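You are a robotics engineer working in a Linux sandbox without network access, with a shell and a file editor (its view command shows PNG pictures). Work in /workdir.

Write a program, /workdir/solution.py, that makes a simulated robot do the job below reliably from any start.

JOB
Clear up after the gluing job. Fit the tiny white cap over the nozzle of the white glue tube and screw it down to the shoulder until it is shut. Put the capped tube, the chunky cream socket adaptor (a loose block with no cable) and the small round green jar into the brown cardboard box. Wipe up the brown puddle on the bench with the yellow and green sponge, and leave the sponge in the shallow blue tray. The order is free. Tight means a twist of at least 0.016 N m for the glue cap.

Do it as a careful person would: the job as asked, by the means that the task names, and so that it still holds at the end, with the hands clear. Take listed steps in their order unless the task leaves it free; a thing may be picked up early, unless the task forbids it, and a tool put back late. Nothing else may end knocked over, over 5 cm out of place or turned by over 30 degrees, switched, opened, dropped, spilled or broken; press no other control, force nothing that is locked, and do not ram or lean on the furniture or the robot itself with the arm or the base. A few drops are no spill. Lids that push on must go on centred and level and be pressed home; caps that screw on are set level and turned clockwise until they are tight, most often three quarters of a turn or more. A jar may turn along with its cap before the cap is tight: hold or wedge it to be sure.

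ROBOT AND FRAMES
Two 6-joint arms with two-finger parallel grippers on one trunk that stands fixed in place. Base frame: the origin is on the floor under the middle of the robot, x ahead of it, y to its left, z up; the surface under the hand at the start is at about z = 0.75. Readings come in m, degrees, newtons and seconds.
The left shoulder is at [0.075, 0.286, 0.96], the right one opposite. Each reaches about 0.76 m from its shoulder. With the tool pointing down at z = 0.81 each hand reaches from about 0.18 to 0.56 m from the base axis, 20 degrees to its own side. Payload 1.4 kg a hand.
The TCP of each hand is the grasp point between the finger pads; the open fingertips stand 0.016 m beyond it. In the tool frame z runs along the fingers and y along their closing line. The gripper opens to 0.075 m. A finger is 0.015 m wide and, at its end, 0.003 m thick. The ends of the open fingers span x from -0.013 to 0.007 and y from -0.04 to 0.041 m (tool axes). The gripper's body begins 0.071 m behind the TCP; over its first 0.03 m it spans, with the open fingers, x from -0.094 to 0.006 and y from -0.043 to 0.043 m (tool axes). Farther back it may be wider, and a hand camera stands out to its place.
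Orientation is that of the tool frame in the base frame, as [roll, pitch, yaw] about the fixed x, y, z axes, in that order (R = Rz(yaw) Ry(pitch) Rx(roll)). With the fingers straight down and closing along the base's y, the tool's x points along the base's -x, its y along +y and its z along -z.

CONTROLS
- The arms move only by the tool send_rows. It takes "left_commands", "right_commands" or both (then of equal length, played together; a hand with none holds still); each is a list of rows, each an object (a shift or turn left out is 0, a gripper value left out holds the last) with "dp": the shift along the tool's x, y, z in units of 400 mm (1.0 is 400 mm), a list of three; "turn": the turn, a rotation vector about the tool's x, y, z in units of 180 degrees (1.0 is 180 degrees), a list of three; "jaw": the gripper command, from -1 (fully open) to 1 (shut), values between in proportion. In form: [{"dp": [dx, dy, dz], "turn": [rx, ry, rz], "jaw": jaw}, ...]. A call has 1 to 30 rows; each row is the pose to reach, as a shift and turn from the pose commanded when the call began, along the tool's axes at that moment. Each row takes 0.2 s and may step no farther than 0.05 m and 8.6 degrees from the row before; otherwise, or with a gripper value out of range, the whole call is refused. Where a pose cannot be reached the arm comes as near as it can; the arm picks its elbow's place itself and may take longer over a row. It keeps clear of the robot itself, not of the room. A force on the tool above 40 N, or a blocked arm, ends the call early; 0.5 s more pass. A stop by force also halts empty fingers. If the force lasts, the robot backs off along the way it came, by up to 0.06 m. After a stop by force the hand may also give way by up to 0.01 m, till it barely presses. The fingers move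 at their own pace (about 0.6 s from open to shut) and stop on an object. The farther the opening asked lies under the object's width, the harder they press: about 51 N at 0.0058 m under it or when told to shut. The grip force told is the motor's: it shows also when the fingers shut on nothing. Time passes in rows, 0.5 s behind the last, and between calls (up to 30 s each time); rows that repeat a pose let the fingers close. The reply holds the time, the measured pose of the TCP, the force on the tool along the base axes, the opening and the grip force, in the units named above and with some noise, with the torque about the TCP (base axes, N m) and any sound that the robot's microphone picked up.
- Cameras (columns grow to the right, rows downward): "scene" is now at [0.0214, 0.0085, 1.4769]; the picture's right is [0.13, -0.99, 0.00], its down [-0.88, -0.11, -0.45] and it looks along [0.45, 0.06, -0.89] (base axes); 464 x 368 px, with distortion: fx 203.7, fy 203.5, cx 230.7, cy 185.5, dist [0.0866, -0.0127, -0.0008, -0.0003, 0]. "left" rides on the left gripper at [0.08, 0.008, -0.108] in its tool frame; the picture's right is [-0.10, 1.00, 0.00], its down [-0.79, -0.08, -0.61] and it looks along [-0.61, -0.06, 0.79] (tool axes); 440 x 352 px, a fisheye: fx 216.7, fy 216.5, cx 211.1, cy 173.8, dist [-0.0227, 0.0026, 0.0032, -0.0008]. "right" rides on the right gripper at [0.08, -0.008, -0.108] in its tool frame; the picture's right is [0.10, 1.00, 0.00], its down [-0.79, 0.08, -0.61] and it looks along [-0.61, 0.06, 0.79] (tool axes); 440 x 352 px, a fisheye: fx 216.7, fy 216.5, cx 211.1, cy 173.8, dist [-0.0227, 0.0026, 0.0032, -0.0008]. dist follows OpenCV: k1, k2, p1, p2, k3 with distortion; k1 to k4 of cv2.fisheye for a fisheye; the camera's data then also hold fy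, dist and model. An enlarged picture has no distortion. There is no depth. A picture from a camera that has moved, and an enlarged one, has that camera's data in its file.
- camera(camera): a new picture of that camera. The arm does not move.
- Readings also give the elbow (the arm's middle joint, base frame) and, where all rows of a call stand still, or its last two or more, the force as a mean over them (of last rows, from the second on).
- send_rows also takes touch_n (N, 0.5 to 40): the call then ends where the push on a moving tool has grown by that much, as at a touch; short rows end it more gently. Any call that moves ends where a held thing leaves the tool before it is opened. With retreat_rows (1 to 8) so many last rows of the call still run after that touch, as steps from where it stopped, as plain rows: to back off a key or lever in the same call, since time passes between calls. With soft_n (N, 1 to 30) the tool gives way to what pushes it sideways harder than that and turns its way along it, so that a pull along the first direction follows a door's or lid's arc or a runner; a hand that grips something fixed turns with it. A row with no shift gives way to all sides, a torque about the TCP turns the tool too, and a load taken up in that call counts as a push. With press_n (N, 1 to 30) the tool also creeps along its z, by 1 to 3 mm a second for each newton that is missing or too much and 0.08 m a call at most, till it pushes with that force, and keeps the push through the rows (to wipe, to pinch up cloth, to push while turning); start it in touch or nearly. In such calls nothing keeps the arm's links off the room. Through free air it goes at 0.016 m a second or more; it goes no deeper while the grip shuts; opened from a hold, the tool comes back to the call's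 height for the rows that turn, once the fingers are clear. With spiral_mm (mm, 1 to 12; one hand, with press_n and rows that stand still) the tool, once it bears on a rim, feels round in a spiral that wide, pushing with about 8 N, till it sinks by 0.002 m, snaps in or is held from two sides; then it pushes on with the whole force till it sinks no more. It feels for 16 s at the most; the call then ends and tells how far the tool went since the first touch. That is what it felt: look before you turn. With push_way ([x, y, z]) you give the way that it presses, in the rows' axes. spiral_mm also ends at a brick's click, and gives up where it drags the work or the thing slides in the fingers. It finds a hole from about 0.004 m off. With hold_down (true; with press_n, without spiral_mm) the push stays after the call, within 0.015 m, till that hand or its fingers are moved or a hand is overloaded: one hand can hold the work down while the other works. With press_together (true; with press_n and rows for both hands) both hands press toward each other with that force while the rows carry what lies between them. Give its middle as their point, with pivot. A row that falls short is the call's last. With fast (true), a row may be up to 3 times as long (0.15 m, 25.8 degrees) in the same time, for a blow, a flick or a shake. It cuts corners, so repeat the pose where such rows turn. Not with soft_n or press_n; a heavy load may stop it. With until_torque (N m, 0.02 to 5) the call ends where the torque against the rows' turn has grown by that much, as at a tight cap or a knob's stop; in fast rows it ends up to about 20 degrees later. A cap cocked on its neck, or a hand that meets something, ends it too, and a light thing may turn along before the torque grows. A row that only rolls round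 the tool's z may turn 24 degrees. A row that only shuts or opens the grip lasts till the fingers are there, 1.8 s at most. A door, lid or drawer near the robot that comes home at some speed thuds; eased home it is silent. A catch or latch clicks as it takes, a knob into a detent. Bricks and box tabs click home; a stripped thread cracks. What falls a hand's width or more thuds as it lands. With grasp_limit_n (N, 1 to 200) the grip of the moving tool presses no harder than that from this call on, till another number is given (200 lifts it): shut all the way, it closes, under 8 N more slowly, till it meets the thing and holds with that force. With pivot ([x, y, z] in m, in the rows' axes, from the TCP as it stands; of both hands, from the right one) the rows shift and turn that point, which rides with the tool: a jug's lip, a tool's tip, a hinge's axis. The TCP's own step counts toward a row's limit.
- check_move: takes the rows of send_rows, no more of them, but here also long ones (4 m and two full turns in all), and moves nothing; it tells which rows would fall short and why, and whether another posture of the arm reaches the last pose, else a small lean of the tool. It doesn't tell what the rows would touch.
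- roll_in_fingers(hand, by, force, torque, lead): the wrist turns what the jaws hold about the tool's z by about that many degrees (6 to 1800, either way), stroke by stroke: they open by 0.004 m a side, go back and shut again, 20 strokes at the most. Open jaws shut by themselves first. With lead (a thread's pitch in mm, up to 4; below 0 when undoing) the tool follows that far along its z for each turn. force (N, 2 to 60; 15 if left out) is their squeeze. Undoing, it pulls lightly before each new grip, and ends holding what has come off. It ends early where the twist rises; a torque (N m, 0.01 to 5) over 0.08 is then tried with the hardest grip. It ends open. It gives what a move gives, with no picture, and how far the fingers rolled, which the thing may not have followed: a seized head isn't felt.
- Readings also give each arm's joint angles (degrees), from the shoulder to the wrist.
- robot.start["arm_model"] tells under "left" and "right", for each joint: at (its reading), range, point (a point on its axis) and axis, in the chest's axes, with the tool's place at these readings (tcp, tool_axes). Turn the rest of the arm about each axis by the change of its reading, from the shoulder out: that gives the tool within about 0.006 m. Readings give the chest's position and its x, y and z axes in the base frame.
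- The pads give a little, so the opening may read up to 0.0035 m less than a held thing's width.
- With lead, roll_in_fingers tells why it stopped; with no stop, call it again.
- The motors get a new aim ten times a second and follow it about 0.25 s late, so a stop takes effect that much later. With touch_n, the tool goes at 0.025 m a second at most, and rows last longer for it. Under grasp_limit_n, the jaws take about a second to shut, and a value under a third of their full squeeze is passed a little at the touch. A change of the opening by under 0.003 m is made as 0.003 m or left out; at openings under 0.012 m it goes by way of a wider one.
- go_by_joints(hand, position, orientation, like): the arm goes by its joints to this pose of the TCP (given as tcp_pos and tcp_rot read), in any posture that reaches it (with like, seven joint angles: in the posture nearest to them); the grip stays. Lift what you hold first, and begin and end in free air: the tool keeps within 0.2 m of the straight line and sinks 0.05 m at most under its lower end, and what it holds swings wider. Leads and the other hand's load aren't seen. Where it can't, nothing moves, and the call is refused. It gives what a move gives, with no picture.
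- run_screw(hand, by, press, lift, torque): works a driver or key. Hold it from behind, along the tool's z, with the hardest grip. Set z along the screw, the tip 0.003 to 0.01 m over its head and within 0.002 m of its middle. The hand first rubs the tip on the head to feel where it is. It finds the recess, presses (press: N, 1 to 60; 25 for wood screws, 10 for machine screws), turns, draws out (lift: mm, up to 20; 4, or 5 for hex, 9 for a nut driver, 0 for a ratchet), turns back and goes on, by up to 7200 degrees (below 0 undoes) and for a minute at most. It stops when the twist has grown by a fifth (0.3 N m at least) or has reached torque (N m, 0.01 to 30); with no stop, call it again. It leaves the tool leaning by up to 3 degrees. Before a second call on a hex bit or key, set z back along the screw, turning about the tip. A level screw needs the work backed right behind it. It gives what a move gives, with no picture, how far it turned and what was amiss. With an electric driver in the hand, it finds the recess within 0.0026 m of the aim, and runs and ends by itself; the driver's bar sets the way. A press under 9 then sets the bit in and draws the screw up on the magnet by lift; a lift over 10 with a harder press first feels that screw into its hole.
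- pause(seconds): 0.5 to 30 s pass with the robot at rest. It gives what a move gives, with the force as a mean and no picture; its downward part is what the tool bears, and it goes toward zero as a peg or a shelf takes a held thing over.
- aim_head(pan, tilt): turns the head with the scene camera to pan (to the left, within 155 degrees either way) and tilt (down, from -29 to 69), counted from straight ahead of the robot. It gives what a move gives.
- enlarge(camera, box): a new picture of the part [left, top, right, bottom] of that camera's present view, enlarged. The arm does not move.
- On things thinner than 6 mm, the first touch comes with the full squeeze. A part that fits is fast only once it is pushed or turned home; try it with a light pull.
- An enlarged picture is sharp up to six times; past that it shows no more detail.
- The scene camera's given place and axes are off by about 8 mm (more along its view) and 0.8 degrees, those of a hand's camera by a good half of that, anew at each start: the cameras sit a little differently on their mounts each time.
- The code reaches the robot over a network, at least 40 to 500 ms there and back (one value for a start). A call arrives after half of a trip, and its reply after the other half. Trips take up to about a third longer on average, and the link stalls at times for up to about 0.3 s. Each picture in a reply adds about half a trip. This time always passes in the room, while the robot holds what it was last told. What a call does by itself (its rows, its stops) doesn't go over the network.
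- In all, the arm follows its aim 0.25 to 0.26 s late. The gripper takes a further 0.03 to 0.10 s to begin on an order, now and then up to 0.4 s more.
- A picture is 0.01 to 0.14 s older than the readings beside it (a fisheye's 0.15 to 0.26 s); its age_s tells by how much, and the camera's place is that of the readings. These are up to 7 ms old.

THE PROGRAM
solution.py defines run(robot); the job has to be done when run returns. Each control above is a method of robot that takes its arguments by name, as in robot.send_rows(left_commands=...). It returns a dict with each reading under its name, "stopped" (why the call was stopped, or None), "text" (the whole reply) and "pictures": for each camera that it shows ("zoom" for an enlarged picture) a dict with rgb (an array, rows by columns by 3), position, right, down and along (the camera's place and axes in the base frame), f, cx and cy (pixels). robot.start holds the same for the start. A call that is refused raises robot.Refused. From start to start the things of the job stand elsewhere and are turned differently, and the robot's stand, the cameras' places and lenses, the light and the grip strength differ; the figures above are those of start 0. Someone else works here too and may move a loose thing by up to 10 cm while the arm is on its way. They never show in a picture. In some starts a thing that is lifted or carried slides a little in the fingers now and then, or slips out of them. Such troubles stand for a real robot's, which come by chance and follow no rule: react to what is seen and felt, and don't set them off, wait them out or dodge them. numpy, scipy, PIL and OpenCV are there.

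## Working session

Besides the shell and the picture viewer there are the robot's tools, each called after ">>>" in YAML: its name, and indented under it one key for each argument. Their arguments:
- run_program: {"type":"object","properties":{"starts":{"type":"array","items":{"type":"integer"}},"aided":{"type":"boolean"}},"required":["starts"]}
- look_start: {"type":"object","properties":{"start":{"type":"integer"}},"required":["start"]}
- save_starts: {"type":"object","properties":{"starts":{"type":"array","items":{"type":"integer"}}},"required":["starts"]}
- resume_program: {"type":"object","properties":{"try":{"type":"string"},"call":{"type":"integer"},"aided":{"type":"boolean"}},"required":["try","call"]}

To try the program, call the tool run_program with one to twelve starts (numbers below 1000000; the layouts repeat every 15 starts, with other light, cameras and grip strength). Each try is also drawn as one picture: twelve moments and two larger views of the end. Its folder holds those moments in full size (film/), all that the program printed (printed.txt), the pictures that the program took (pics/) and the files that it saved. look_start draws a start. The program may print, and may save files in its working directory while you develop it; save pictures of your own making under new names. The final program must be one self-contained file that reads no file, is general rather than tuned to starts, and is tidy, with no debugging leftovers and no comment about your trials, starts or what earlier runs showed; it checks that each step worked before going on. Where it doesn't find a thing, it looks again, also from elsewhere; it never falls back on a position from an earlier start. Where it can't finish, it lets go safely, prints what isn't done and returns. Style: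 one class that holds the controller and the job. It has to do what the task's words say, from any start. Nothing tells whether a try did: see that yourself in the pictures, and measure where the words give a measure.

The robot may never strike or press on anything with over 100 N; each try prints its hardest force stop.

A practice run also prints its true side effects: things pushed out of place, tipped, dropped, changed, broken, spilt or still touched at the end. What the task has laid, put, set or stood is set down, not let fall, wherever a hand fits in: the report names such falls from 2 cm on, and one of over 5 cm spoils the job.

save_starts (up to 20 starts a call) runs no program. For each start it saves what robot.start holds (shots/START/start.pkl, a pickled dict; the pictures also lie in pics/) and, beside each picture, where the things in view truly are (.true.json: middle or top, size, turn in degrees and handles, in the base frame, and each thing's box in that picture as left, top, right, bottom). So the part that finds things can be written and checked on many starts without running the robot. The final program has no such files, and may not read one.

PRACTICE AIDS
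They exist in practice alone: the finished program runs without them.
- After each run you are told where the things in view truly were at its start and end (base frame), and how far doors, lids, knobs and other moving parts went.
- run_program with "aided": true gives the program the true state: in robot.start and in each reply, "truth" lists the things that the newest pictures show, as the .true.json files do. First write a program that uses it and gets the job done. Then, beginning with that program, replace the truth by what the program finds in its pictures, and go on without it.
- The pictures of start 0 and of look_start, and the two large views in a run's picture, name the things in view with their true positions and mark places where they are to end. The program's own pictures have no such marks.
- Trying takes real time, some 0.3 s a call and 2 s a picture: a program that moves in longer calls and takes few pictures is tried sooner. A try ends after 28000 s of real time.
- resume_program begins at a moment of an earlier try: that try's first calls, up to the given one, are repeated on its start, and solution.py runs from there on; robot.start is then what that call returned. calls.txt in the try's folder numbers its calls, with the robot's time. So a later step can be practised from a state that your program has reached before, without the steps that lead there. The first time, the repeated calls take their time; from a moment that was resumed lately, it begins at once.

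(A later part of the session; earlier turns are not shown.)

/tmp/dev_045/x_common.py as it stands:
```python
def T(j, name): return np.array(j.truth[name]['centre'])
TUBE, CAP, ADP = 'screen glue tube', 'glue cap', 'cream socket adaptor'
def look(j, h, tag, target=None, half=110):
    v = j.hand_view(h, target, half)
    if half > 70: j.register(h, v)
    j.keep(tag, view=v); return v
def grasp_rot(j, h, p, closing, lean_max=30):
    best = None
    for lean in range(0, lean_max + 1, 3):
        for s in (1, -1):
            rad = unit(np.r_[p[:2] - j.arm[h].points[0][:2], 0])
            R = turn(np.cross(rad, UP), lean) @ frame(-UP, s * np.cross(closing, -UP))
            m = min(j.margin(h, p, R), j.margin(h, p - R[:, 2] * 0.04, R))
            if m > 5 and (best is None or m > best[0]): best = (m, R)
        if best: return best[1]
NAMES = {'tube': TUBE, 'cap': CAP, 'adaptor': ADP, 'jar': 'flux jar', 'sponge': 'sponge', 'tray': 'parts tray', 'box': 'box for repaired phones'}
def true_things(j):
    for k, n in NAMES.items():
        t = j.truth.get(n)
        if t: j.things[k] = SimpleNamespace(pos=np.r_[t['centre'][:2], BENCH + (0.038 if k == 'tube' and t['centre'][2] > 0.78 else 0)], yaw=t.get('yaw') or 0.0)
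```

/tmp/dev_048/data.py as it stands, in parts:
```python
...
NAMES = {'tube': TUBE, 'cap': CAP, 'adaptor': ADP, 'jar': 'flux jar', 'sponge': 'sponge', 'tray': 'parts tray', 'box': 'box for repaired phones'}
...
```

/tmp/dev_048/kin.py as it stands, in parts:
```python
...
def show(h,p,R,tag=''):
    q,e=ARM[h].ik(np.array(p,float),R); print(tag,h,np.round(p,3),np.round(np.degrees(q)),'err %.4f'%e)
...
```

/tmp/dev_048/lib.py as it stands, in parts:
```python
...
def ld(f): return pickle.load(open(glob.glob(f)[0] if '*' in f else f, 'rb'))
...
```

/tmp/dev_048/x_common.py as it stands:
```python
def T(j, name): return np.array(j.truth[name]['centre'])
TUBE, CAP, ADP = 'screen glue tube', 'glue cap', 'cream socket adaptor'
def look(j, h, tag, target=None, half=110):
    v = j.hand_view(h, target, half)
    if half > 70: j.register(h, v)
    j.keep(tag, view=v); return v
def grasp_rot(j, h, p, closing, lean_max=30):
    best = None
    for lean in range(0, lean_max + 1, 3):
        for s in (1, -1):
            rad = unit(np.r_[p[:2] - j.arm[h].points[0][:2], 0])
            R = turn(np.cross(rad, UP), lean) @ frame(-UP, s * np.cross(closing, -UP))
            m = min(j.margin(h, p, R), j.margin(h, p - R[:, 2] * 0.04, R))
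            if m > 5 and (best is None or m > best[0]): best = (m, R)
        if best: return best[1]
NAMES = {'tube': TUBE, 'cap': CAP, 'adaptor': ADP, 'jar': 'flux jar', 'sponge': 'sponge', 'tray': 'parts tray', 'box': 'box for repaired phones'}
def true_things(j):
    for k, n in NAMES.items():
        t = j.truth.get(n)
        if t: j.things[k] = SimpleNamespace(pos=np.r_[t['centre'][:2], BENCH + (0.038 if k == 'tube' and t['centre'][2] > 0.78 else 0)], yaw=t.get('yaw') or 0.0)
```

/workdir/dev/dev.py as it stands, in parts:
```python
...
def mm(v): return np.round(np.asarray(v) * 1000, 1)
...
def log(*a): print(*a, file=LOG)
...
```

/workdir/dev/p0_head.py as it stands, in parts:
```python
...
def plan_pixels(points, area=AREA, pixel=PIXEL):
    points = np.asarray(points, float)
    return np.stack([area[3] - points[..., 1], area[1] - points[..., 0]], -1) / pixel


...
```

```bash
cd /workdir/dev; cat p7_cap.py p8_run.py dev.py e16.py; cat mk.sh rs.sh sub.py
```

```text
    # ---- capping

    def in_tool(self, hand, base, axis):
        pos, rot = self.pose(hand)
        return (base - pos) @ rot, axis @ rot

    def from_tool(self, hand, base, axis):
        pos, rot = self.pose(hand)
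        return pos + rot @ base, rot @ axis

    def fit_held(self, view, shape, base, axis, across, depth, tilt, gaps, least):
        """Fits a round body whose place is known so well across the line of sight and along it."""
        spread = (frame(base - view.pos, view.rot[:, 0]) * (*np.broadcast_to(across, 2), depth)).T
        base, axis, match = fit_round(view, shape, base, axis, spread, tilt, gaps)
        if match < least:
            raise RuntimeError('the tube or its cap is not seen where it should be')
        return base, axis

    def present_tube(self):
        """Holds the tube nozzle up where the right hand can work on it, and returns a picture of it in the fingers."""
        load = self.load['left']
        spots = STATION + np.array([(x, y, 0) for x in np.linspace(-0.04, 0.06, 6) for y in np.linspace(-0.06, 0.04, 6)])
        rots = np.array([turn(np.cross(UP, out), 12) @ frame(out, -UP) for out in (spots - self.arm['left'].points[0]) * (1, 1, 0)])
        tail = spots[:, None] + (footprint('tube') - load.pos) @ load.rot @ np.swapaxes(rots, 1, 2)
        cost = self.strain('left', spots, rots, 0.04, ('tube',), 0) + (np.maximum(0.03 - self.clearance(tail, ('tube',)), 0) / 0.01) ** 3
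        room = sample(self.room, plan_pixels(spots)[None])[0]
        if 'cap' in self.things:
            cost += (np.maximum(0.11 - np.linalg.norm((spots - self.things['cap'].pos)[:, :2], axis=1), 0) / 0.02) ** 2
        best = (cost + 10 * np.linalg.norm(spots - STATION, axis=1) - 40 * np.minimum(room, 0.06)).argmin()
        self.travel('left', spots[best], rots[best])
        self.nozzle = (TUBE_RIM - load.pos) @ load.rot, TUBE_AXIS @ load.rot
        base, axis = self.from_tool('left', *self.nozzle)
        view = self.hand_view('left', base + axis * 0.01, 45)
        shape = NOZZLE_BELOW if 'cap' in self.things else TUBE_BELOW
        base, axis = self.fit_held(view, shape, base, axis, (0.001, 0.004), 0.0005, (2, 0.5), (0.0006, 0.0003), 0.3)
        self.nozzle, self.link = self.in_tool('left', base, axis), None
        out = unit(rots[best][:, 2] * (1, 1, 0))
        self.things['upright'] = SimpleNamespace(pos=np.r_[base[:2], base[2] + 0.03 - SIZE['upright'][2]] - out * 0.06,
                                                 yaw=np.degrees(np.arctan2(out[1], out[0])))
        return view

    def sight_tube(self, bare):
        """Finds the tube's rim with both hands' cameras, and with it how their ideas of the working frame differ.

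        Returns the two pictures, and the rim and the axis for the right hand. Bare tells that the nozzle is in view.
        """
        base, axis = self.from_tool('left', *self.nozzle)
        below = self.hand_view('left', base + axis * 0.018, 37)
        base, axis = self.fit_held(below, NOZZLE_BELOW if bare else TUBE_BELOW, base, axis, (0.0005, 0.0015), 0.0001,
                                   (1 if bare else 0.3, 0), (0.0005, 0.0003), 0.35)
        self.nozzle = self.in_tool('left', base, axis)
        if self.link is None:
            above = self.hand_view('right', base + axis * 0.02, 55)
            self.link = self.fit_held(above, SHOULDER, base, axis, 0.009, 0.009, 0, (0.002, 0.0007), 0.5)[0] - base, np.zeros(3)
        else:
            above = self.hand_view('right', base + self.link[0] + axis * 0.018, 37)
        rim, upward = self.fit_held(above, NOZZLE_ABOVE if bare else SHOULDER, base + self.link[0], unit(axis + self.link[1]),
                                    0.002, 0.0001, 4 if bare else 0, (0.0008, 0.0003), 0.4)
        if np.linalg.norm(upward - axis) > 0.09:  # the tube has tipped in the fingers, which shows best from above
            self.nozzle, axis = self.in_tool('left', base, upward), upward
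        self.link = rim - base, upward - axis
        return above, below, rim, upward

    def sight_nozzle(self, stage):
        """Where the neck's top and axis are for the right hand, and the cap's axis."""
        above, below, rim, axis = self.sight_tube(stage < 3)
        mouth, cap_axis = self.from_tool('right', *self.cap)
        if stage < 3:
            mouth, cap_axis = self.fit_held(above, CAP_HELD, mouth, cap_axis, 0.0008, 0.0002, (0.4, 1.5), (0.0005, 0.0003), 0.3)
            self.cap = self.in_tool('right', mouth, cap_axis)
        if 0 < stage < 4:  # the left camera tells the right one's error in depth
            guess = mouth - self.link[0]
            seen = self.fit_held(below, CAP_MOUTH, guess, unit(cap_axis - self.link[1]), 0.002, 0.0001, 1, (0.001, 0.0003), 0.4)[0]
            depth, sight = unit(rim - above.pos), unit(seen - below.pos)
            across = np.cross(depth, sight)
            error = depth * (np.cross(guess - seen, sight) @ across) / (across @ across)
            rim, self.link = rim + error, (self.link[0] + error, self.link[1])
        return rim + axis * NECK_TOP, axis, cap_axis

    def seat_cap(self):
        """Brings the cap over the nozzle and lowers it onto the neck in steps, looking before each."""
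        load = self.load['right']
        self.cap = (-UP * CAP_SUNK - load.pos) @ load.rot, UP @ load.rot
        self.hover(self.cap[0][2] + 0.042)
        for stage, height in enumerate((0.021, 0.017, 0.009, 0.003, 0.001, -0.002)):
            neck, axis, cap_axis = self.sight_nozzle(stage)
            rot, lean = self.pose('right')[1], np.cross(cap_axis, axis)
            rot = rotation(lean) @ rot if np.linalg.norm(lean) > 0.02 else rot
            self.glide('right', (neck + axis * height - rot @ self.cap[0], rot), step=0.01)
            self.trim('right', neck + axis * height, self.cap[0], 0.0004, 0.0015 if height > 0 else 0.004)
            for hand in HANDS:
                self.check_load(hand)
        self.load['right'], self.to_turn = None, 360
        del self.things['cap']
        self.roll(90, 2 * TIGHT_TWIST)

    def hover(self, height, opening=None):
        """Brings the right hand over the held tube's rim, along its axis."""
        base, axis = self.from_tool('left', *self.nozzle)
        self.travel('right', base + axis * height, frame(-axis, heading(-140)), opening)
        self.look('right', base - UP * 0.08)

    def roll(self, degrees, twist):
        """Turns the right tool clockwise about the cap's axis. Tells whether this twist stopped it."""
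        (pos, rot), parts = self.pose('right'), np.linspace(0, 1, int(degrees / 7.5) + 2)[1:]
        rots = rot @ turn(UP, degrees * parts)
        way = pos + (rot - rots) @ self.cap[0] + np.outer(parts, rot[:, 2]) * PITCH * degrees / 360
        stopped = self.glide('right', *zip(way, rots), until_torque=twist)
        self.to_turn -= np.degrees(rotvec(rot.T @ self.pose('right')[1])[2])
        self.check_load('left')
        return stopped

    def sees_cap_on(self, view):
        """Whether a picture of the left camera shows the cap on the nozzle."""
        base, axis = self.from_tool('left', *self.nozzle)
        spread = frame(axis, view.rot[:, 0]).T * [[0.0007], [0.00001], [0.0015]]
        return fit_round(view, CAP_WHOLE, base + axis * CAP_SEAT, axis, spread, 1, (0.0006, 0.0003))[2] > 0.4

    def face_cap(self):
        """Brings the open right fingers to either side of the cap's collar."""
        self.grip('right', CAP_OPENING)
        self.cap = COLLAR_HOLD + UP * PITCH * np.clip(self.to_turn / 360, 0, 1), -UP
        for _ in range(4):
            rim, axis = np.add(self.from_tool('left', *self.nozzle), self.link)
            rot = frame(-axis, heading(-160))  # turned any less, the back of the hand meets the other hand
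            self.glide('right', (rim - rot @ self.cap[0], rot), step=0.01)
            rim = self.sight_tube(False)[2]
            if np.linalg.norm(self.from_tool('right', *self.cap)[0] - rim) < 0.007:
                break
        self.trim('right', rim, self.cap[0], 0.001, 0.001)

    def take_collar(self):
        """Grips the cap's collar. Too small or too great a width tells that the right camera is out in depth."""
        for _ in range(4):
            self.grip('right', 0, 20)
            width = self.width('right')
            deeper = 0.003 if width < 0.0094 else -0.004 if width > 0.0135 else 0
            self.link = self.link[0] + self.camera_pose('right')[1][:, 2] * deeper, self.link[1]
            if 0.008 < width < 0.0135:
                return
            self.face_cap()
        raise RuntimeError("the fingers do not find the cap's collar")

    def screw_cap(self):
        """Turns the cap, stroke by stroke, until it is down and the twist has stopped it three times there."""
        stops = 0
        for _ in range(16):
            self.face_cap()
            self.take_collar()
            stopped = self.roll(70, TIGHT_TWIST * (1 if self.to_turn < 120 else 2))
            stops = stops + (1 if self.to_turn < 60 else 0.4) if stopped else max(stops - 1, 0)
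            if stops >= 3:
                return self.grip('right', CAP_OPENING)
        raise RuntimeError('the cap does not get tight')

    def stand_cap_up(self):
        if not self.within_reach('right', 'fallen cap', True):
            return
        self.pick('right', self.best_holds('right', 'fallen cap', True)[0])
        load, tilt = self.load['right'], turn((0, 1, 0), -LEAN_TO_TAKE - LEAN_TO_STAND)
        foot = np.array([-0.003, 0.0, 0.006])  # a little short of it, so that it is set right down
        self.load['right'] = SimpleNamespace(name='cap', pos=tilt @ (load.pos - foot), rot=tilt @ load.rot, home=load.home)
        del self.things['fallen cap']
        self.put_on_bench('right', self.bench_places('cap', load.home))

    def close_tube(self):
        if self.to_turn is None:
            self.seek(*CAPS)
        if 'fallen cap' in self.things:
            return self.stand_cap_up()
        if not all(self.within_reach(hand, name, True) for hand, name in zip(HANDS, ('tube', 'cap')) if name in self.things):
            return
        self.pick('left', self.best_holds('left', 'tube', True)[0])
        view = self.present_tube()
        if 'cap' in self.things:
            self.pick('right', self.best_holds('right', 'cap', True)[0])
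            self.seat_cap()
        elif not self.sees_cap_on(view):
            self.to_turn = None
            raise RuntimeError('the cap is neither on the bench nor on the nozzle')
        else:
            self.to_turn = 360 if self.to_turn is None else self.to_turn
            self.hover(0.06, CAP_OPENING)
            self.sight_tube(False)
        self.screw_cap()
        self.tight = True
        self.lift('right')
        self.park('right')
        del self.things['upright']
        self.pack('tube')

    # ---- the job

    def chores(self):
        """What is still to do, in order, with the things that each needs and the chore that it has to wait for."""
        wiping, capping, packing = 'wipe up the puddle', 'cap the tube', 'put the %s into the box'
        on_top = 'tube' in self.things and self.things['tube'].pos[2] > BENCH + 0.02
        waits = {'tube': capping, 'adaptor': packing % 'tube' if on_top else None}
        chores = [Chore(wiping, ('sponge', 'tray'), self.wipe, None)] if len(self.puddle) else []
        if not self.inside('sponge', 'tray'):
            chores.append(Chore('leave the sponge in the tray', ('sponge', 'tray'), self.put_sponge_away, wiping))
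        if not self.tight:
            chores.append(Chore(capping, ('tube',), self.close_tube, None))
        return chores + [Chore(packing % name, (name, 'box'), partial(self.pack, name), waits.get(name))
                         for name in CARGO if name not in self.packed]

    def next_chore(self):
        """The first chore that is neither waiting nor given up; one that keeps failing lets the others go first."""
        todo = {chore.wording: chore for chore in self.chores() if self.attempts[chore.wording] < MOST_ATTEMPTS}
        ready = [chore for chore in todo.values() if chore.after not in todo]
        return min(ready, key=lambda chore: self.failures[chore.wording] // 2, default=None)

    def attempt(self, chore):
        self.attempts[chore.wording] += 1
        self.daring = 11 if self.failures[chore.wording] < 2 else 30
        for name in chore.needs:
            self.seek(name)
            if name not in self.things:
                raise RuntimeError('the %s is not found' % name)
        if chore.wording in [other.wording for other in self.chores()]:
            chore.step()

    def seek(self, name, *aliases):
        """Looks with the hands' cameras, from several places, for a thing that the head has not seen."""
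        names = {name, *aliases}
        for hand, side in (('right', -0.12), ('right', -0.36), ('left', 0.12), ('left', 0.36)):
            if names & self.things.keys():
                break
            if not self.sightings[hand]:
                self.calibrate(hand)
            spot = np.array([0.44, side, BENCH])
            self.travel(hand, spot + UP * 0.17, frame(-UP, (0, side, 0)), FULL_OPENING)
            view = self.look(hand, spot)
            if name in CAPS:
                image, seen = top_view(view)
                self.find_cap(overhead(image, view.pos), cv2.erode(np.uint8(seen), np.ones((41, 41))) * (self.room > 0.006))
            elif thing := locate(view, name):
                self.things[name] = thing
                if name in CARGO:
                    self.note_packing(name)
            if names & self.things.keys() or abs(side) > 0.3:
                self.park(hand)

    def let_go(self):
        """Sets down what the hands still hold, and takes them clear."""
        self.call('pause', seconds=1)
        for hand in reversed(HANDS):
            load = self.load[hand]
            try:
                if load and self.width(hand) > GRIPS[load.name].least / 2:
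                    self.lift(hand)
                    self.put_on_bench(hand, self.bench_places(load.name, load.home))
            except (RuntimeError, self.robot.Refused) as trouble:
                print('Setback:', trouble)
            self.load[hand] = None
            self.lift(hand)
            self.park(hand)
            self.things.pop('upright', None)

    def run(self):
        while self.failures[None] < 4:
            chore = None
            try:
                self.survey()
                if not self.gauged:
                    self.gauge('right')
                elif chore := self.next_chore():
                    self.attempt(chore)
                else:
                    break
            except (RuntimeError, self.robot.Refused) as trouble:
                print('Setback:', trouble)
                self.failures[chore and chore.wording] += 1
                self.let_go()
        for chore in self.chores():
            print('Not done:', chore.wording)

import pickle, time
np.set_printoptions(suppress=True, precision=4, linewidth=200)
def mm(v): return np.round(np.asarray(v) * 1000, 1)
TNAMES = {'fallen cap': 'glue cap', 'tube': 'screen glue tube', 'cap': 'glue cap', 'adaptor': 'cream socket adaptor', 'jar': 'flux jar', 'sponge': 'sponge', 'tray': 'parts tray', 'box': 'box for repaired phones'}
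LOG = open('log.txt', 'w', buffering=1)
def log(*a): print(*a, file=LOG)
MAX_SETBACKS = 6
class Dev(Job):
    count = 0
    def __init__(self, robot):
        self.truth = {}
        self.note(robot.start)
        super().__init__(robot)
    def note(self, reply):
        for t in reply.get('truth') or []:
            if 'centre' in t: self.truth[t['name']] = t
    def call(self, control, **a):
        self.count += 1 + bool(self.stirred and a.get('camera') in HANDS)
        r = super().call(control, **a)
        self.note(r)
        if control not in ('enlarge', 'camera', 'aim_head'):
            for h in [h for h in HANDS if h + '_commands' in a or a.get('hand') == h]:
                p, R = self.reading(h)
                log('#%d %.0fs %s %s' % (self.count, r['clock'], control[:4], h[0]), len(a.get(h + '_commands', ())), 'at', mm(self.pose(h)[0]), 'F', r[h + '_ft_force'], *(('L', mm(self.pose('left')[0]), r['left_ft_force']) if h == 'right' and 'upright' in self.things else ()), 'w', r[h + '_width'], r[h + '_gripper_force'], r['stopped'] or '', {k: v for k, v in a.items() if 'commands' not in k and control == 'send_rows'} or '')
            extra = [l for l in r['text'].split('\n') if not l.startswith(('left_', 'right_', 'left joints', 'right joints', 'chest', 'head', 'clock'))]
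            if extra: log('    TEXT', extra)
        return r
    def register(self, hand, view):
        before = self.offset[hand]
        ok = super().register(hand, view)
        log('  reg', hand, ok and self.matched, mm(self.offset[hand][0]), 'change', mm(self.offset[hand][0] - before[0]), np.degrees(rotvec(before[1].T @ self.offset[hand][1])).round(1))
        self.keep(hand[0], view=SimpleNamespace(**{k: v for k, v in vars(view).items() if k != 'likeness'}), hand=hand)
        return ok
    def fit_fingers(self, hand, view):
        r = super().fit_fingers(hand, view); log('  fingers', hand, mm(r[0]), round(r[1], 2)); return r
    def gauge(self, hand):
        z = self.head.pos[2]; super().gauge(hand); log('GAUGE', '%.1f%%' % (100 * (self.head.pos[2] - z) / (z - BENCH)))
    def survey(self):
        self.checkpoint(); t0 = time.time(); super().survey()
        log('SURVEY #%d %.0fs' % (self.count, time.time() - t0), ' '.join('%s %d,%d%s %.0f q%.2f' % (n[:3], *mm(t.pos[:2]), '^' * bool(t.pos[2] > 0.77), t.yaw, getattr(t, 'match', 0)) for n, t in self.things.items()), 'wet', len(self.puddle), 'packed', list(self.packed))
        self.keep('survey', plan=self.plan.rgb, head=self.head)
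    def sight(self, hand, name):
        old = self.things[name]; t = super().sight(hand, name)
        log('  sight', name, mm(t.pos - old.pos), '%.1f q%.2f' % (t.yaw - old.yaw, t.match)); return t
    def sight_container(self, hand, name):
        old = self.things[name]; t = super().sight_container(hand, name)
        log('  sight', name, mm(t.pos - old.pos), '%.1f q%.2f' % (t.yaw - old.yaw, t.match)); return t
    def pick(self, hand, hold):
        log('PICK', hand, hold.name, 'cost %.1f' % hold.cost, 'z', hold.rot[:, 2].round(2), 'x', hold.rot[:, 0].round(2), mm(hold.pos)); super().pick(hand, hold); self.tr(hold.name)
    def put(self, hand, place):
        name = self.load[hand].name
        log('PUT', hand, name, mm(place.pos), '%.0f cost %.1f' % (place.yaw, place.cost)); super().put(hand, place)
    def fit_held(self, view, shape, base, axis, across, depth, tilt, gaps, least):
        spread = (frame(base - view.pos, view.rot[:, 0]) * (*np.broadcast_to(across, 2), depth)).T
        b, a, q = fit_round(view, shape, base, axis, spread, tilt, gaps)
        names = {k: v for k, v in globals().items() if k.startswith(('SHOULDER', 'NOZZLE', 'CAP_', 'TUBE_B'))}
        tag = next((k for k, v in names.items() if v is shape), 'BODY')
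        LOG.write(' |%s q%.2f %.1f %.0fd' % (tag[:8], q, 1000 * np.linalg.norm(b - base), np.degrees(np.linalg.norm(a - axis))) + '\n' * (not self.link_ok()))
        im = vars(view).setdefault('drawn', view.rgb.copy()); num = vars(view).setdefault('num', '%03d%s' % (self.count, tag[:3]))
        p, o, sg = round_body(view, b[None], a[None], shape)
        for u, g in zip(project(view, p[0]), sg): cv2.circle(im, tuple(np.int32(np.round(u))), 1, {1: (255, 0, 0), -1: (0, 0, 255), 0: (0, 200, 0)}[g], -1)
        cv2.imwrite('m%s.png' % num, im[..., ::-1])
        pickle.dump(dict(view=SimpleNamespace(**{k: v for k, v in vars(view).items() if k != 'drawn'}), args=(shape, base, axis, across, depth, tilt, gaps), out=(b, a, q)), open('f%03d_%s.pkl' % (self.count, tag), 'wb'))
        if q < least: raise RuntimeError('the tube or its cap is not seen where it should be')
        return b, a
    def sight_nozzle(self, stage):
        neck, axis, cap_axis = super().sight_nozzle(stage); gap = self.from_tool('right', *self.cap)[0] - neck
        log('  STAGE', stage, 'h %.1f' % (gap @ axis * 1000), 'lat', mm(gap - axis * (gap @ axis)), 'tilt', np.degrees(np.cross(cap_axis, axis)).round(1), 'cap', mm(self.cap[0]), 'nozzle', mm(self.nozzle[0]), self.nozzle[1].round(2), 'link', mm(self.link[0]), self.short('cap', 'tube'), 'lag', np.degrees(self.lag['right']).round(2))
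        return neck, axis, cap_axis
    def roll(self, degrees, twist):
        before = self.pose('right')[1]
        r = super().roll(degrees, twist)
        log('  STROKE', r, '%.0f' % np.degrees(rotvec(before.T @ self.pose('right')[1])[2]), 'w', mm(self.width('right')), self.state['right_gripper_force'], twist, 'link', mm(self.link[0]), 'nozzle', mm(self.nozzle[0]), self.short('cap', 'tube'))
        return r
    def screw_cap(self):
        self.checkpoint(); super().screw_cap()
    def sees_cap_on(self, view):
        r = super().sees_cap_on(view); log('SEEK on nozzle', r); self.keep('on', view=view); return r
    def seek(self, name, *a):
        known = {name, *a} & self.things.keys(); super().seek(name, *a)
        if not known: log('SEEK', name, name in self.things)
    def let_go(self):
        import traceback; log('SETBACK #%d' % self.count, [l.split()[-1] for l in traceback.format_exc().split('\n') if l.startswith('  File')][1:], traceback.format_exc().strip().split('\n')[-1][14:90]); self.setbacks = getattr(self, 'setbacks', 0) + 1
        if self.setbacks > MAX_SETBACKS: raise SystemExit(0)
        super().let_go()
    def keep(self, tag, **data):
        pickle.dump(dict(data, truth=dict(self.truth), pose={h: self.pose(h) for h in HANDS}, things=dict(self.things), load=dict(self.load), mount=dict(self.mount), state={k: v for k, v in self.state.items() if k not in ('pictures', 'text')}), open('k%03d_%s.pkl' % (self.count, tag), 'wb'))
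    def short(self, *names):
        return ' '.join('%s %d,%d,%d y%.0f t%s' % (n, *mm(t['centre']), t.get('yaw') or 0, t.get('tilt')) for n in names for t in [self.truth.get(TNAMES[n])] if t)
    def link_ok(self): return False
    def tr(self, *names):
        for n in names:
            t = self.truth.get(TNAMES[n])
            if t: log('  truth', n, t['centre'], 'yaw', t.get('yaw'), 'tilt', t.get('tilt'), t.get('foot_top_z'))
    def checkpoint(self, **extra):
        if self.head is None: return
        vars(self.plan).pop('likeness', None)
        d = {k: v for k, v in self.__dict__.items() if k not in ('robot', 'sift')}
        pickle.dump((d, extra), open('cp%03d.pkl' % self.count, 'wb')); log('checkpoint', self.count)
    @classmethod
    def resume(cls, robot, path):
        self = cls.__new__(cls); d, extra = pickle.load(open(path, 'rb'))
        self.__dict__.update(d); self.robot = robot; self.sift = cv2.SIFT_create(contrastThreshold=0.01)
        return self, SimpleNamespace(**extra)
MAX_SETBACKS = 10
class Drop(Dev):
    def glide(self, hand, *poses, **o):
        load = self.load[hand]
        if load and len(poses) > 3 and o.get('step') == 0.04:
            key = load.name + ('+' if load.name == 'tube' and self.tight else '-' if load.name == 'tube' and hand == 'left' else '')
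            if key in self.drops:
                self.drops.remove(key); n = self.rnd.integers(2, len(poses) + 1)
                super().glide(hand, *poses[:n], **o)
                log('SEEK DROP', key, np.int32(mm(self.pose(hand)[0])))
                self.grip(hand, 0.075); self.call('pause', seconds=1); self.grip(hand, 0)
                raise RuntimeError('forced drop')
        return super().glide(hand, *poses, **o)
def run(robot):
    job = Drop(robot); job.rnd = np.random.default_rng(int(job.state['right_tcp_pos'][0] * 1e4))
    job.drops = list(job.rnd.choice(['sponge', 'tube-', 'tube+', 'adaptor', 'jar'], 3, replace=False))
    job.run()
#!/bin/bash
cd /workdir/dev; cat p[0-8]_*.py dev.py "$@" > ../solution.py; python3 -m py_compile ../solution.py
#!/bin/bash
# rs.sh RUN CALL : build a solution that resumes at that checkpoint
d=$(ls -d /workdir/runs/$1* | head -1)
printf "def run(robot):\n    job = Dev.resume(robot, '%s/cp%03d.pkl')[0]\n    ${3:-pass}\n    job.run()\n" $d $2 > /workdir/dev/e_rs.py
/workdir/dev/mk.sh e_rs.py
def sub(f,a,b):
    s=open(f).read(); assert s.count(a)==1,(f,a,s.count(a)); open(f,'w').write(s.replace(a,b))
def between(f,a,b,new):
    s=open(f).read(); assert s.count(a)==1,(f,a,s.count(a)); i=s.index(a); j=s.index(b,i+1) if b else len(s); open(f,'w').write(s[:i]+new+s[j:])
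```

```bash
cd /workdir/dev; python3 sm.py 056 | cut -c1-260 | head -150; ls /workdir/runs | tail -12; cat lib.py data.py t10.py
```

```text
056_start0 ('361', '646') GAUGE -0.5% R:spo R:tub q0.34 L:tub SEEK DROP tube- [398 -24 856] 
    !!#113 [attempt close_tube present_tube travel glide] forced drop
    L:tub R:cap s1.1 s1.3 s0.4 s0.9 w6.1:90 w9.9:70 w9.9:70 w9.8:70 w10.1:64* w9.9:15* w9.9:5* SEEK DROP tube+ [419 378 885] 
    !!#267 [attempt close_tube pack put_into travel glide] forced drop
    L:ada(4.4) 
    !!#289 [attempt pack put_into travel glide glide play] the left hand stopped: stopped in row 4 (left hand): the held thing left the
    L:ada(4.2) 
    !!#303 [attempt pack pick pick sight sight] the adaptor is not where it was
    L:jar L:ada(15.2) | low {} | wet 0 packed [tube jar adaptor]
056_start2 ('386', '653') GAUGE -0.5% R:spo SEEK DROP sponge [ 405 -309  827] 
    !!#47 [attempt wipe travel glide] forced drop
    R:spo R:tub L:tub R:cap s1.0 s0.6 s1.0 s1.9 w6.6:90 w9.9:70 w9.9:70 w9.9:70 w9.9:70 w10.2:7* w10.2:6* w10.2:6* SEEK DROP tube+ [ 428 -126  880] 
    !!#274 [attempt close_tube pack put_into travel glide] forced drop
    R:tub L:tub L:ada L:jar SEEK DROP jar [406 371 872] 
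    !!#379 [attempt pack put_into travel glide] forced drop
    | low {} | wet 0 packed [tube adaptor jar]
056_start5 ('429', '849') GAUGE -0.4% R:spo SEEK DROP sponge [ 366 -198  815] 
    !!#47 [attempt wipe travel glide] forced drop
    R:spo R:tub R:spo(13.4) 
    !!#109 [attempt wipe pick pick] the right hand has no way to take the sponge
    L:tub SEEK DROP tube- [405 -62 878] 
    !!#136 [attempt close_tube present_tube travel glide] forced drop
    SEEK tube True R:tub L:tub R:cap s1.1 s1.4 s1.0 s1.1 w6.3:90 w9.8:70 w9.8:70 w9.8:70 w9.8:61* w9.8:6* w9.8:16* R:ada L:ada L:jar(2.6) SEEK DROP jar [510 131 863] 
    !!#397 [attempt pack put_into travel glide] forced drop
    L:jar(2.2) | low {} | wet 0 packed [tube adaptor jar]
056_start9 ('627', '1244') GAUGE 0.5% R:spo R:tub L:tub SEEK DROP tube- [455 -65 843] 
    !!#118 [attempt close_tube present_tube travel glide] forced drop
    R:tub L:tub R:cap s1.3 s1.2 s0.4 s0.4 w7.7:90 w9.7:70 w9.9:70 w9.7:70 w9.7:62* w9.9:21* w9.7:20* SEEK DROP tube+ [530 203 882] 
    !!#295 [attempt close_tube pack put_into travel glide] forced drop
    L:tub R:ada L:ada(2.5) L:jar SEEK DROP jar [540 115 875] 
    !!#399 [attempt pack put_into travel glide] forced drop
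    SEEK jar False 
    !!#431 [attempt] the jar is not found
    SEEK jar False 
    !!#459 [attempt] the jar is not found
    SEEK jar False 
    !!#487 [attempt] the jar is not found
    SEEK jar False 
    !!#515 [attempt] the jar is not found
    SEEK jar False 
    !!#543 [attempt] the jar is not found
    SEEK jar False 
    !!#571 [attempt] the jar is not found
    SEEK jar False 
    !!#599 [attempt] the jar is not found
    SEEK jar False 
    !!#627 [attempt] the jar is not found
    | low {} | wet 0 packed [tube adaptor]
056_start10 ('607', '1166') GAUGE -0.2% R:spo R:tub q0.36 q0.24 L:tub SEEK DROP tube- [398 -30 874] 
    !!#116 [attempt close_tube present_tube travel glide] forced drop
    L:tub 
    !!#138 [attempt close_tube pick pick glide glide play] the left hand stopped: stopped in row 3 (left hand): the held thing left the
    R:ada SEEK DROP adaptor [481 -79 842] 
    !!#166 [attempt pack within_reach put_on_bench travel glide] forced drop
    R:ada L:ada L:jar L:tub R:cap s0.3 s0.8 s0.1 s0.4 w6.4:90 w9.9:70 w9.9:70 w9.9:70 w9.9:66* w9.9:25* w9.9:26* SEEK DROP tube+ [492  37 863] 
    !!#405 [attempt close_tube pack put_into travel glide] forced drop
    SEEK tube True L:tub(12.9) 
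    !!#433 [attempt pack pick pick] the left hand has no way to take the tube
    SEEK tube True L:tub(13.1) 
    !!#457 [attempt pack pick pick] the left hand has no way to take the tube
    SEEK tube True L:tub(13.0) 
    !!#485 [attempt pack pick pick sight sight] the tube is not where it was
    SEEK tube True L:tub(13.1) 
    !!#516 [attempt pack pick pick sight sight] the tube is not where it was
    SEEK tube True L:tub(13.1) 
    !!#547 [attempt pack pick pick sight sight] the tube is not where it was
    SEEK tube True L:tub(12.9) 
    !!#578 [attempt pack pick pick sight sight] the tube is not where it was
    SEEK tube True L:tub(13.1) 
    !!#609 [attempt pack pick pick sight sight] the tube is not where it was
    | low {} | wet 0 packed [adaptor jar]
056_start12 ('571', '973') GAUGE -1.8% R:spo R:tub L:tub SEEK DROP tube- [358 -83 872] 
    !!#119 [attempt close_tube present_tube travel glide] forced drop
    L:tub R:cap s0.5 s0.5 s0.5 s0.4 w7.4:90 w9.9:70 w9.8:70 w9.8:70 w9.9:63* w9.8:6* w9.8:15* SEEK DROP tube+ [344 159 901] 
    !!#263 [attempt close_tube pack put_into travel glide] forced drop
    R:ada L:ada(3.8) L:jar SEEK DROP jar [410 106 871] 
    !!#343 [attempt pack put_into travel glide] forced drop
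    SEEK jar False 
    !!#375 [attempt] the jar is not found
    SEEK jar False 
    !!#403 [attempt] the jar is not found
    SEEK jar False 
    !!#431 [attempt] the jar is not found
    SEEK jar False 
    !!#459 [attempt] the jar is not found
    SEEK jar False 
    !!#487 [attempt] the jar is not found
    SEEK jar False 
    !!#515 [attempt] the jar is not found
    SEEK jar False 
    !!#543 [attempt] the jar is not found
    SEEK jar False 
    !!#571 [attempt] the jar is not found
    | low {} | wet 0 packed [tube adaptor]
053_start61
053_start62
053_start64
053_start69
054_start53
055_start53
056_start0
056_start10
056_start12
056_start2
056_start5
056_start9
import glob, pickle, sys, os
src = ''.join(open(f).read() for f in sorted(glob.glob('/workdir/dev/p[0-8]_*.py')))
exec(compile(src, 'lib_src', 'exec'), globals())
np.set_printoptions(suppress=True, precision=4, linewidth=200)
from mos import mosaic
def mm(v): return np.round(np.asarray(v) * 1000, 1)
def ld(f): return pickle.load(open(glob.glob(f)[0] if '*' in f else f, 'rb'))
def offline(start=0):
    return Job(SimpleNamespace(start=ld('/workdir/shots/%d/start.pkl' % start)))
def show(ims, cols=3, scale=1.0): mosaic([np.ascontiguousarray(i[..., ::-1]) if i.ndim == 3 else cv2.cvtColor(i, cv2.COLOR_GRAY2BGR) for i in ims], '/tmp/a.png', cols, scale)
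def draw(view, shape, base, axis, k=2, im=None):
    im = cv2.resize(view.rgb, None, fx=k, fy=k, interpolation=cv2.INTER_CUBIC) if im is None else im
    p, o, s = round_body(view, np.array([base]), np.array([axis]), shape)
    for u, sg in zip(project(view, p[0]), s): cv2.circle(im, tuple(np.int32(np.round((u + 0.5) * k - 0.5))), 1, {1: (255, 0, 0), -1: (0, 0, 255), 0: (0, 200, 0)}[sg], -1)
    return im
from lib import *
exec(open('x_common.py').read().split('def look')[0])
NAMES = {'tube': TUBE, 'cap': CAP, 'adaptor': ADP, 'jar': 'flux jar', 'sponge': 'sponge', 'tray': 'parts tray', 'box': 'box for repaired phones'}
RUNS = sorted(glob.glob('/workdir/runs/01[78]_start*'), key=lambda f: int(f.split('start')[1]) % 15)
def true(d, name):
    t = d['truth'].get(NAMES[name])
    if not t: return None
    yaw = t.get('yaw')
    if name == 'sponge':
        c = np.array(t['corners']); e = np.roll(c, -1, 0) - c; e = e[np.linalg.norm(e[:, :2], axis=1).argmax()]; yaw = np.degrees(np.arctan2(e[1], e[0]))
    return np.array(t['centre']), yaw
def plan_of(s): return overhead(s['plan'], s['head'].pos)
def drawthing(view, name, t, im=None, k=1):
    im = cv2.resize(view.rgb, None, fx=k, fy=k, interpolation=cv2.INTER_CUBIC) if im is None else im
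    for part in PARTS[name]:
        p, o = outline(part); R = turn(UP, t.yaw); p, o = t.pos + p @ R.T, o @ R.T
        p[:, 2] -= (part[6] - part[5]) / 1000 * (((view.pos - p) * o).sum(-1) > 0)
        for u in project(view, p): cv2.circle(im, tuple(np.int32(np.round((u + .5) * k - .5))), 1, (255, 0, 0), -1)
    return im
from lib import *
import time
def restore(path):
    j=Job.__new__(Job); j.__dict__.update(ld(path)[0]); return j
if __name__ == '__main__':
  for f in sys.argv[1:]:
    j=restore('/workdir/runs/' + f)
    print(f,{n:(mm(t.pos[:2]),round(t.yaw)) for n,t in j.things.items() if n in('jar','box','tube','adaptor')})
    pos,yaw,cost=j.box_places('jar'); print(len(pos),cost.min(), mm(pos[cost.argmin()]))
    t0=time.time(); h=j.best_hold('left','jar',(pos,yaw,cost)); p=j.best_place('left',h,(pos,yaw,cost))
    P,R=carried(p.pos,p.yaw,h.pos,h.rot)
    print('  %.1f'%h.cost,h.rot[:,2].round(2),'place %.1f'%p.cost,mm(p.pos),round(p.yaw),'gap',mm(j.clearance((P+hand_points(0.056)@R.T)[None],('jar',))),'%.1fs'%(time.time()-t0))
```

```bash
cd /workdir/dev; cat > /tmp/v1.py <<'E'
import sys; sys.path.insert(0,'/workdir/dev')
from data import *
ims=[]
def crop(s,c,h=90):
    u=plan_pixels(np.array(c)).astype(int); im=np.pad(s['plan'],((h,h),(h,h),(0,0))); return cv2.resize(im[u[1]:u[1]+2*h,u[0]:u[0]+2*h],(360,360),interpolation=cv2.INTER_CUBIC)
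for r,n in ((9,'jar'),(12,'jar'),(10,'tube')):
    fs=sorted(glob.glob('/workdir/runs/056_start%d/k*_survey.pkl'%r)); s=ld(fs[-1]); t=s['truth'][NAMES[n]]; print(r,t); ims.append(crop(s,t['centre']))
fs=sorted(glob.glob('/workdir/runs/056_start5/k*_survey.pkl'))
for f in fs[1:7]:
    s=ld(f); t=s['truth'].get('sponge'); print(f[-16:], t and t['centre'], t and t.get('tilt'), {k:(mm(v.pos[:2]),round(v.yaw)) for k,v in s['things'].items() if k in('sponge','tray')}); ims.append(crop(s,(0.42,-0.25,0.75),220))
show(ims,3)
E
python3 /tmp/v1.py; grep -E "SURVEY|PICK|PUT|SETBACK" /workdir/runs/056_start5/log.txt | cut -c1-230 | head -20
```

```text
9 {'name': 'flux jar', 'centre': [0.548, 0.122, 0.772], 'size': [0.042, 0.042, 0.024], 'yaw': 52.0, 'tilt': 85, 'foot_top_z': [0.741, 0.803]}
12 {'name': 'flux jar', 'centre': [0.464, 0.165, 0.772], 'size': [0.042, 0.042, 0.024], 'yaw': 154.0, 'tilt': 85, 'foot_top_z': [0.745, 0.799]}
10 {'name': 'screen glue tube', 'centre': [0.516, 0.04, 0.757], 'size': [0.026, 0.039, 0.102], 'yaw': 8.0, 'tilt': 82, 'foot_top_z': [0.737, 0.777]}
/k026_survey.pkl [0.353, -0.268, 0.766] None {'sponge': (array([ 341.5, -282.4]), 23), 'tray': (array([ 462.5, -416.1]), 154)}
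/k057_survey.pkl [0.381, -0.183, 0.766] None {'sponge': (array([ 369.9, -198.1]), 3), 'tray': (array([ 462.6, -416.2]), 154)}
/k084_survey.pkl [0.477, -0.402, 0.768] None {'sponge': (array([ 464.7, -418.1]), 153), 'tray': (array([ 463.8, -416.9]), 153)}
/k109_survey.pkl [0.477, -0.402, 0.768] None {'sponge': (array([ 464.5, -418. ]), 153), 'tray': (array([ 463.9, -416.7]), 154)}
/k115_survey.pkl [0.477, -0.402, 0.768] None {'sponge': (array([ 464.6, -417.9]), 153), 'tray': (array([ 463.8, -416.7]), 154)}
/k146_survey.pkl [0.477, -0.402, 0.768] None {'sponge': (array([ 464.6, -418. ]), 154), 'tray': (array([ 463.9, -416.9]), 154)}
SURVEY #9 25s tub 489,-81^ 270 q0.82 jar 511,50 4 q0.87 box 386,352 174 q0.86 spo 342,-283 23 q0.94 tra 464,-417 154 q0.82 ada 489,-81 270 q0.00 cap 489,-187 0 q0.87 wet 6446 packed []
SURVEY #26 30s tub 487,-81^ 270 q0.82 jar 509,50 -17 q0.87 box 384,350 173 q0.85 spo 341,-282 23 q0.94 tra 462,-416 154 q0.81 ada 487,-81 270 q0.00 cap 487,-186 0 q0.87 wet 6444 packed []
PICK right sponge cost 0.6 z [ 0.28  0.   -0.96] x [-0.96  0.   -0.28] [-2.3  0.  28.3]
SETBACK #47 ['attempt', 'wipe', 'travel', 'glide'] forced drop
SURVEY #57 12s tub 487,-81^ 270 q0.82 jar 509,50 -37 q0.88 box 384,350 173 q0.86 spo 369,-198 3 q0.94 tra 462,-416 154 q0.81 ada 487,-81 270 q0.00 cap 487,-186 0 q0.87 wet 0 packed []
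PICK right sponge cost 0.6 z [ 0.28  0.   -0.96] x [-0.96  0.   -0.28] [-2.3  0.  28.3]
PUT right sponge [ 464.1 -416.1  752. ] 334 cost 0.0
SURVEY #84 15s tub 487,-81^ 270 q0.82 jar 509,50 -47 q0.87 box 384,350 173 q0.85 spo 464,-418 153 q0.89 tra 463,-416 153 q0.69 ada 487,-81 270 q0.00 cap 487,-186 0 q0.87 wet 0 packed []
PICK right tube cost 0.8 z [ 0.  0. -1.] x [-1.  0.  0.] [ 6.  0. 16.]
PUT right tube [380. -20. 750.] 60 cost 0.5
SURVEY #109 18s tub 380,-19 64 q0.62 ada 494,-84 270 q0.52 jar 509,50 2 q0.87 box 384,350 173 q0.86 spo 464,-418 153 q0.89 tra 463,-416 154 q0.69 cap 487,-186 0 q0.86 wet 5025 packed []
PICK right sponge cost 13.4 z [-0.28  0.   -0.96] x [ 0.96 -0.   -0.28] [ 2.3 -0.  38.3]
SETBACK #109 ['attempt', 'wipe', 'pick', 'pick'] the right hand has no way to take the sponge
SURVEY #115 21s tub 380,-19 64 q0.62 ada 494,-84 270 q0.52 jar 509,50 13 q0.87 box 384,350 174 q0.84 spo 464,-417 153 q0.89 tra 463,-416 154 q0.69 cap 487,-186 0 q0.86 wet 5036 packed []
PICK left tube cost 0.0 z [ 0.  0. -1.] x [-1.  0.  0.] [ 6.  0. 16.]
SETBACK #136 ['attempt', 'close_tube', 'present_tube', 'travel', 'glide'] forced drop
SURVEY #146 13s ada 494,-84 270 q0.53 jar 509,50 13 q0.87 box 384,350 174 q0.85 spo 464,-418 154 q0.89 tra 463,-416 154 q0.69 cap 487,-186 0 q0.86 wet 0 packed []
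PICK right tube cost 0.2 z [ 0.  0. -1.] x [-1.  0.  0.] [ 6.  0. 16.]
PUT right tube [380. -20. 750.] 300 cost 0.2
SURVEY #178 17s tub 377,-23 299 q0.41 ada 494,-84 270 q0.53 jar 509,50 22 q0.87 box 385,350 174 q0.84 spo 464,-418 153 q0.90 tra 463,-416 154 q0.69 cap 487,-186 0 q0.87 wet 0 packed []
```

View /tmp/a.png

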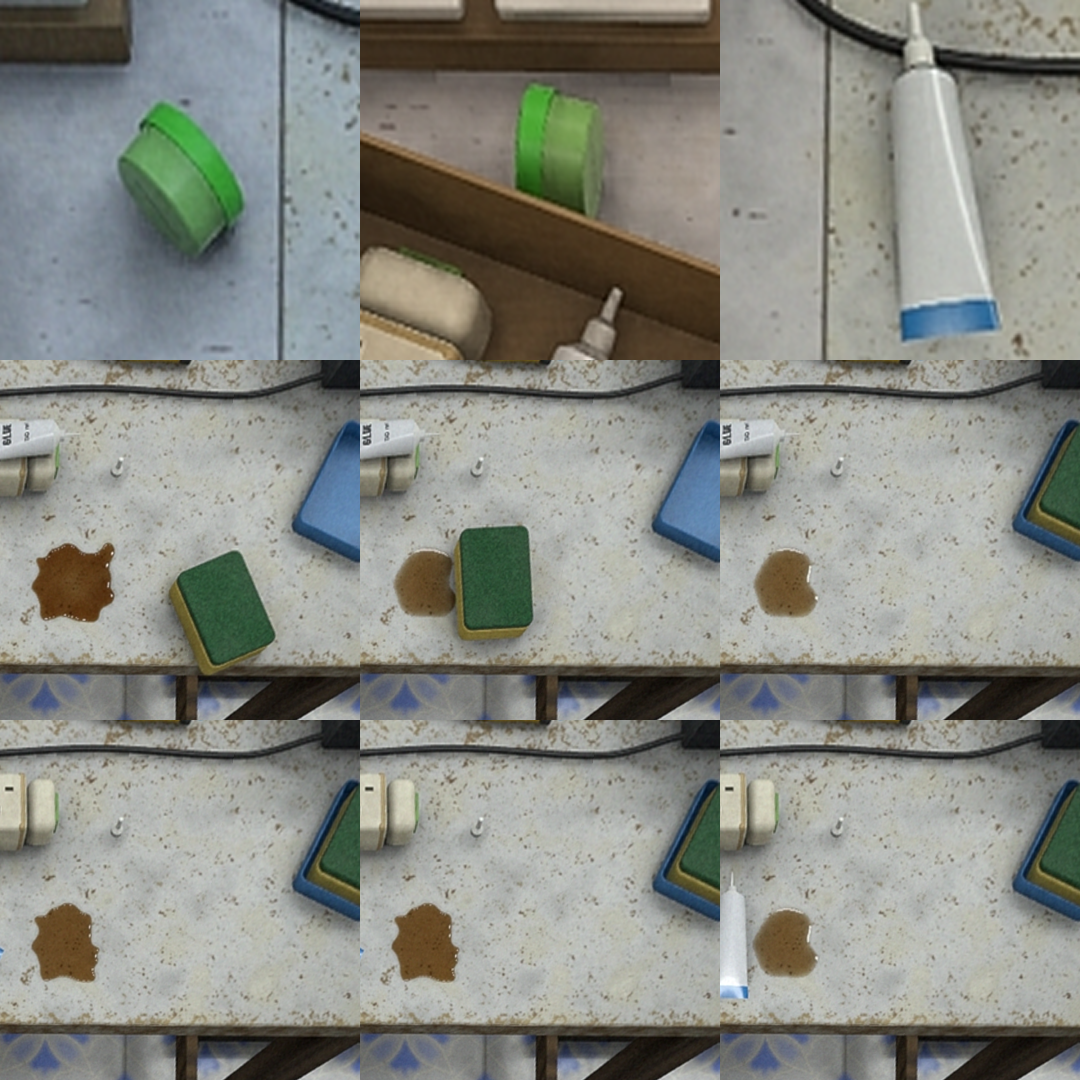

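```bash
cd /workdir/runs; ls 056_start9 | grep -v -E "^(k|f|m|cp)[0-9]"; python3 - <<'E'
import glob,re
for f in sorted(glob.glob('/workdir/runs/*/log.txt')):
    L=open(f).read().split('\n'); last=None
    for i,l in enumerate(L):
        if l.startswith('PICK'): last=(i,l[:24])
        if l.startswith('#') and 'held thing left' in l and last:
            n=sum(1 for x in L[last[0]:i] if x.startswith('#'))
            print(f.split('/')[-2], last[1], 'moves since', n, re.sub(r' F .*','',l)[:60])
E
ls /workdir/runs | wc -l
```

```text
calls.txt
film
film.png
log.txt
pics
printed.txt
solution.py
028_start0 PICK left tube cost 0.0  moves since 11 #83 149s send l 3 at [396.2 -25.9 793.1]
032_start0 PICK left adaptor cost 1 moves since 12 #267 391s send l 22 at [493.3 -61.9 850.9]
032_start1 PICK right tube cost 0.5 moves since 8 #56 105s send r 3 at [ 513.  -119.6  835.8]
033_start7 PICK left adaptor cost 1 moves since 7 #251 363s send l 18 at [486.  -55.1 861.6]
034_start13 PICK left tube cost 0.0  moves since 137 #535 696s send r 11 at [ 378.  -142.5  890.9]
035_start10 PICK left jar cost -0.2  moves since 8 #508 736s send l 19 at [506.1  56.2 865.4]
041_start31 PICK right tube cost 0.4 moves since 8 #64 112s send r 23 at [436.7 -85.7 834.3]
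041_start31 PICK left tube cost 0.0  moves since 7 #165 316s send l 3 at [360.6 -45.5 794.7]
041_start31 PICK left tube cost 0.0  moves since 20 #233 442s send r 3 at [ 386.7 -155.2  903.7]
041_start32 PICK right cap cost 0.0  moves since 56 #184 280s send r 3 at [ 384.5 -203.9  902.6]
041_start34 PICK left tube cost 0.0  moves since 11 #98 209s send l 22 at [398.3 -43.5 861. ]
047_start53 PICK right tube cost 0.5 moves since 8 #79 155s send r 3 at [ 500.1 -125.2  828.5]
047_start53 PICK left tube cost 0.0  moves since 11 #135 263s send l 21 at [391.6 -63.9 846. ]
047_start53 PICK right cap cost 0.0  moves since 12 #256 499s send r 21 at [ 519.8 -222.6  900.1]
051_start2 PICK right fallen cap co moves since 7 #151 276s send r 3 at [ 444.5 -178.5  766.8]
052_start3 PICK right fallen cap co moves since 6 #150 249s send r 3 at [ 456.6 -173.5  769.5]
053_start53 PICK left tube cost 0.0  moves since 9 #110 219s send l 3 at [412.2 -44.6 789.7]
053_start53 PICK right cap cost 0.0  moves since 8 #152 293s send r 12 at [ 508.4 -225.6  944.6]
056_start0 PICK left adaptor cost 4 moves since 7 #289 501s send l 4 at [495.2 -64.  911.6]
056_start10 PICK left tube cost 0.0  moves since 7 #138 265s send l 3 at [397.8 -12.6 790.7]
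137
```

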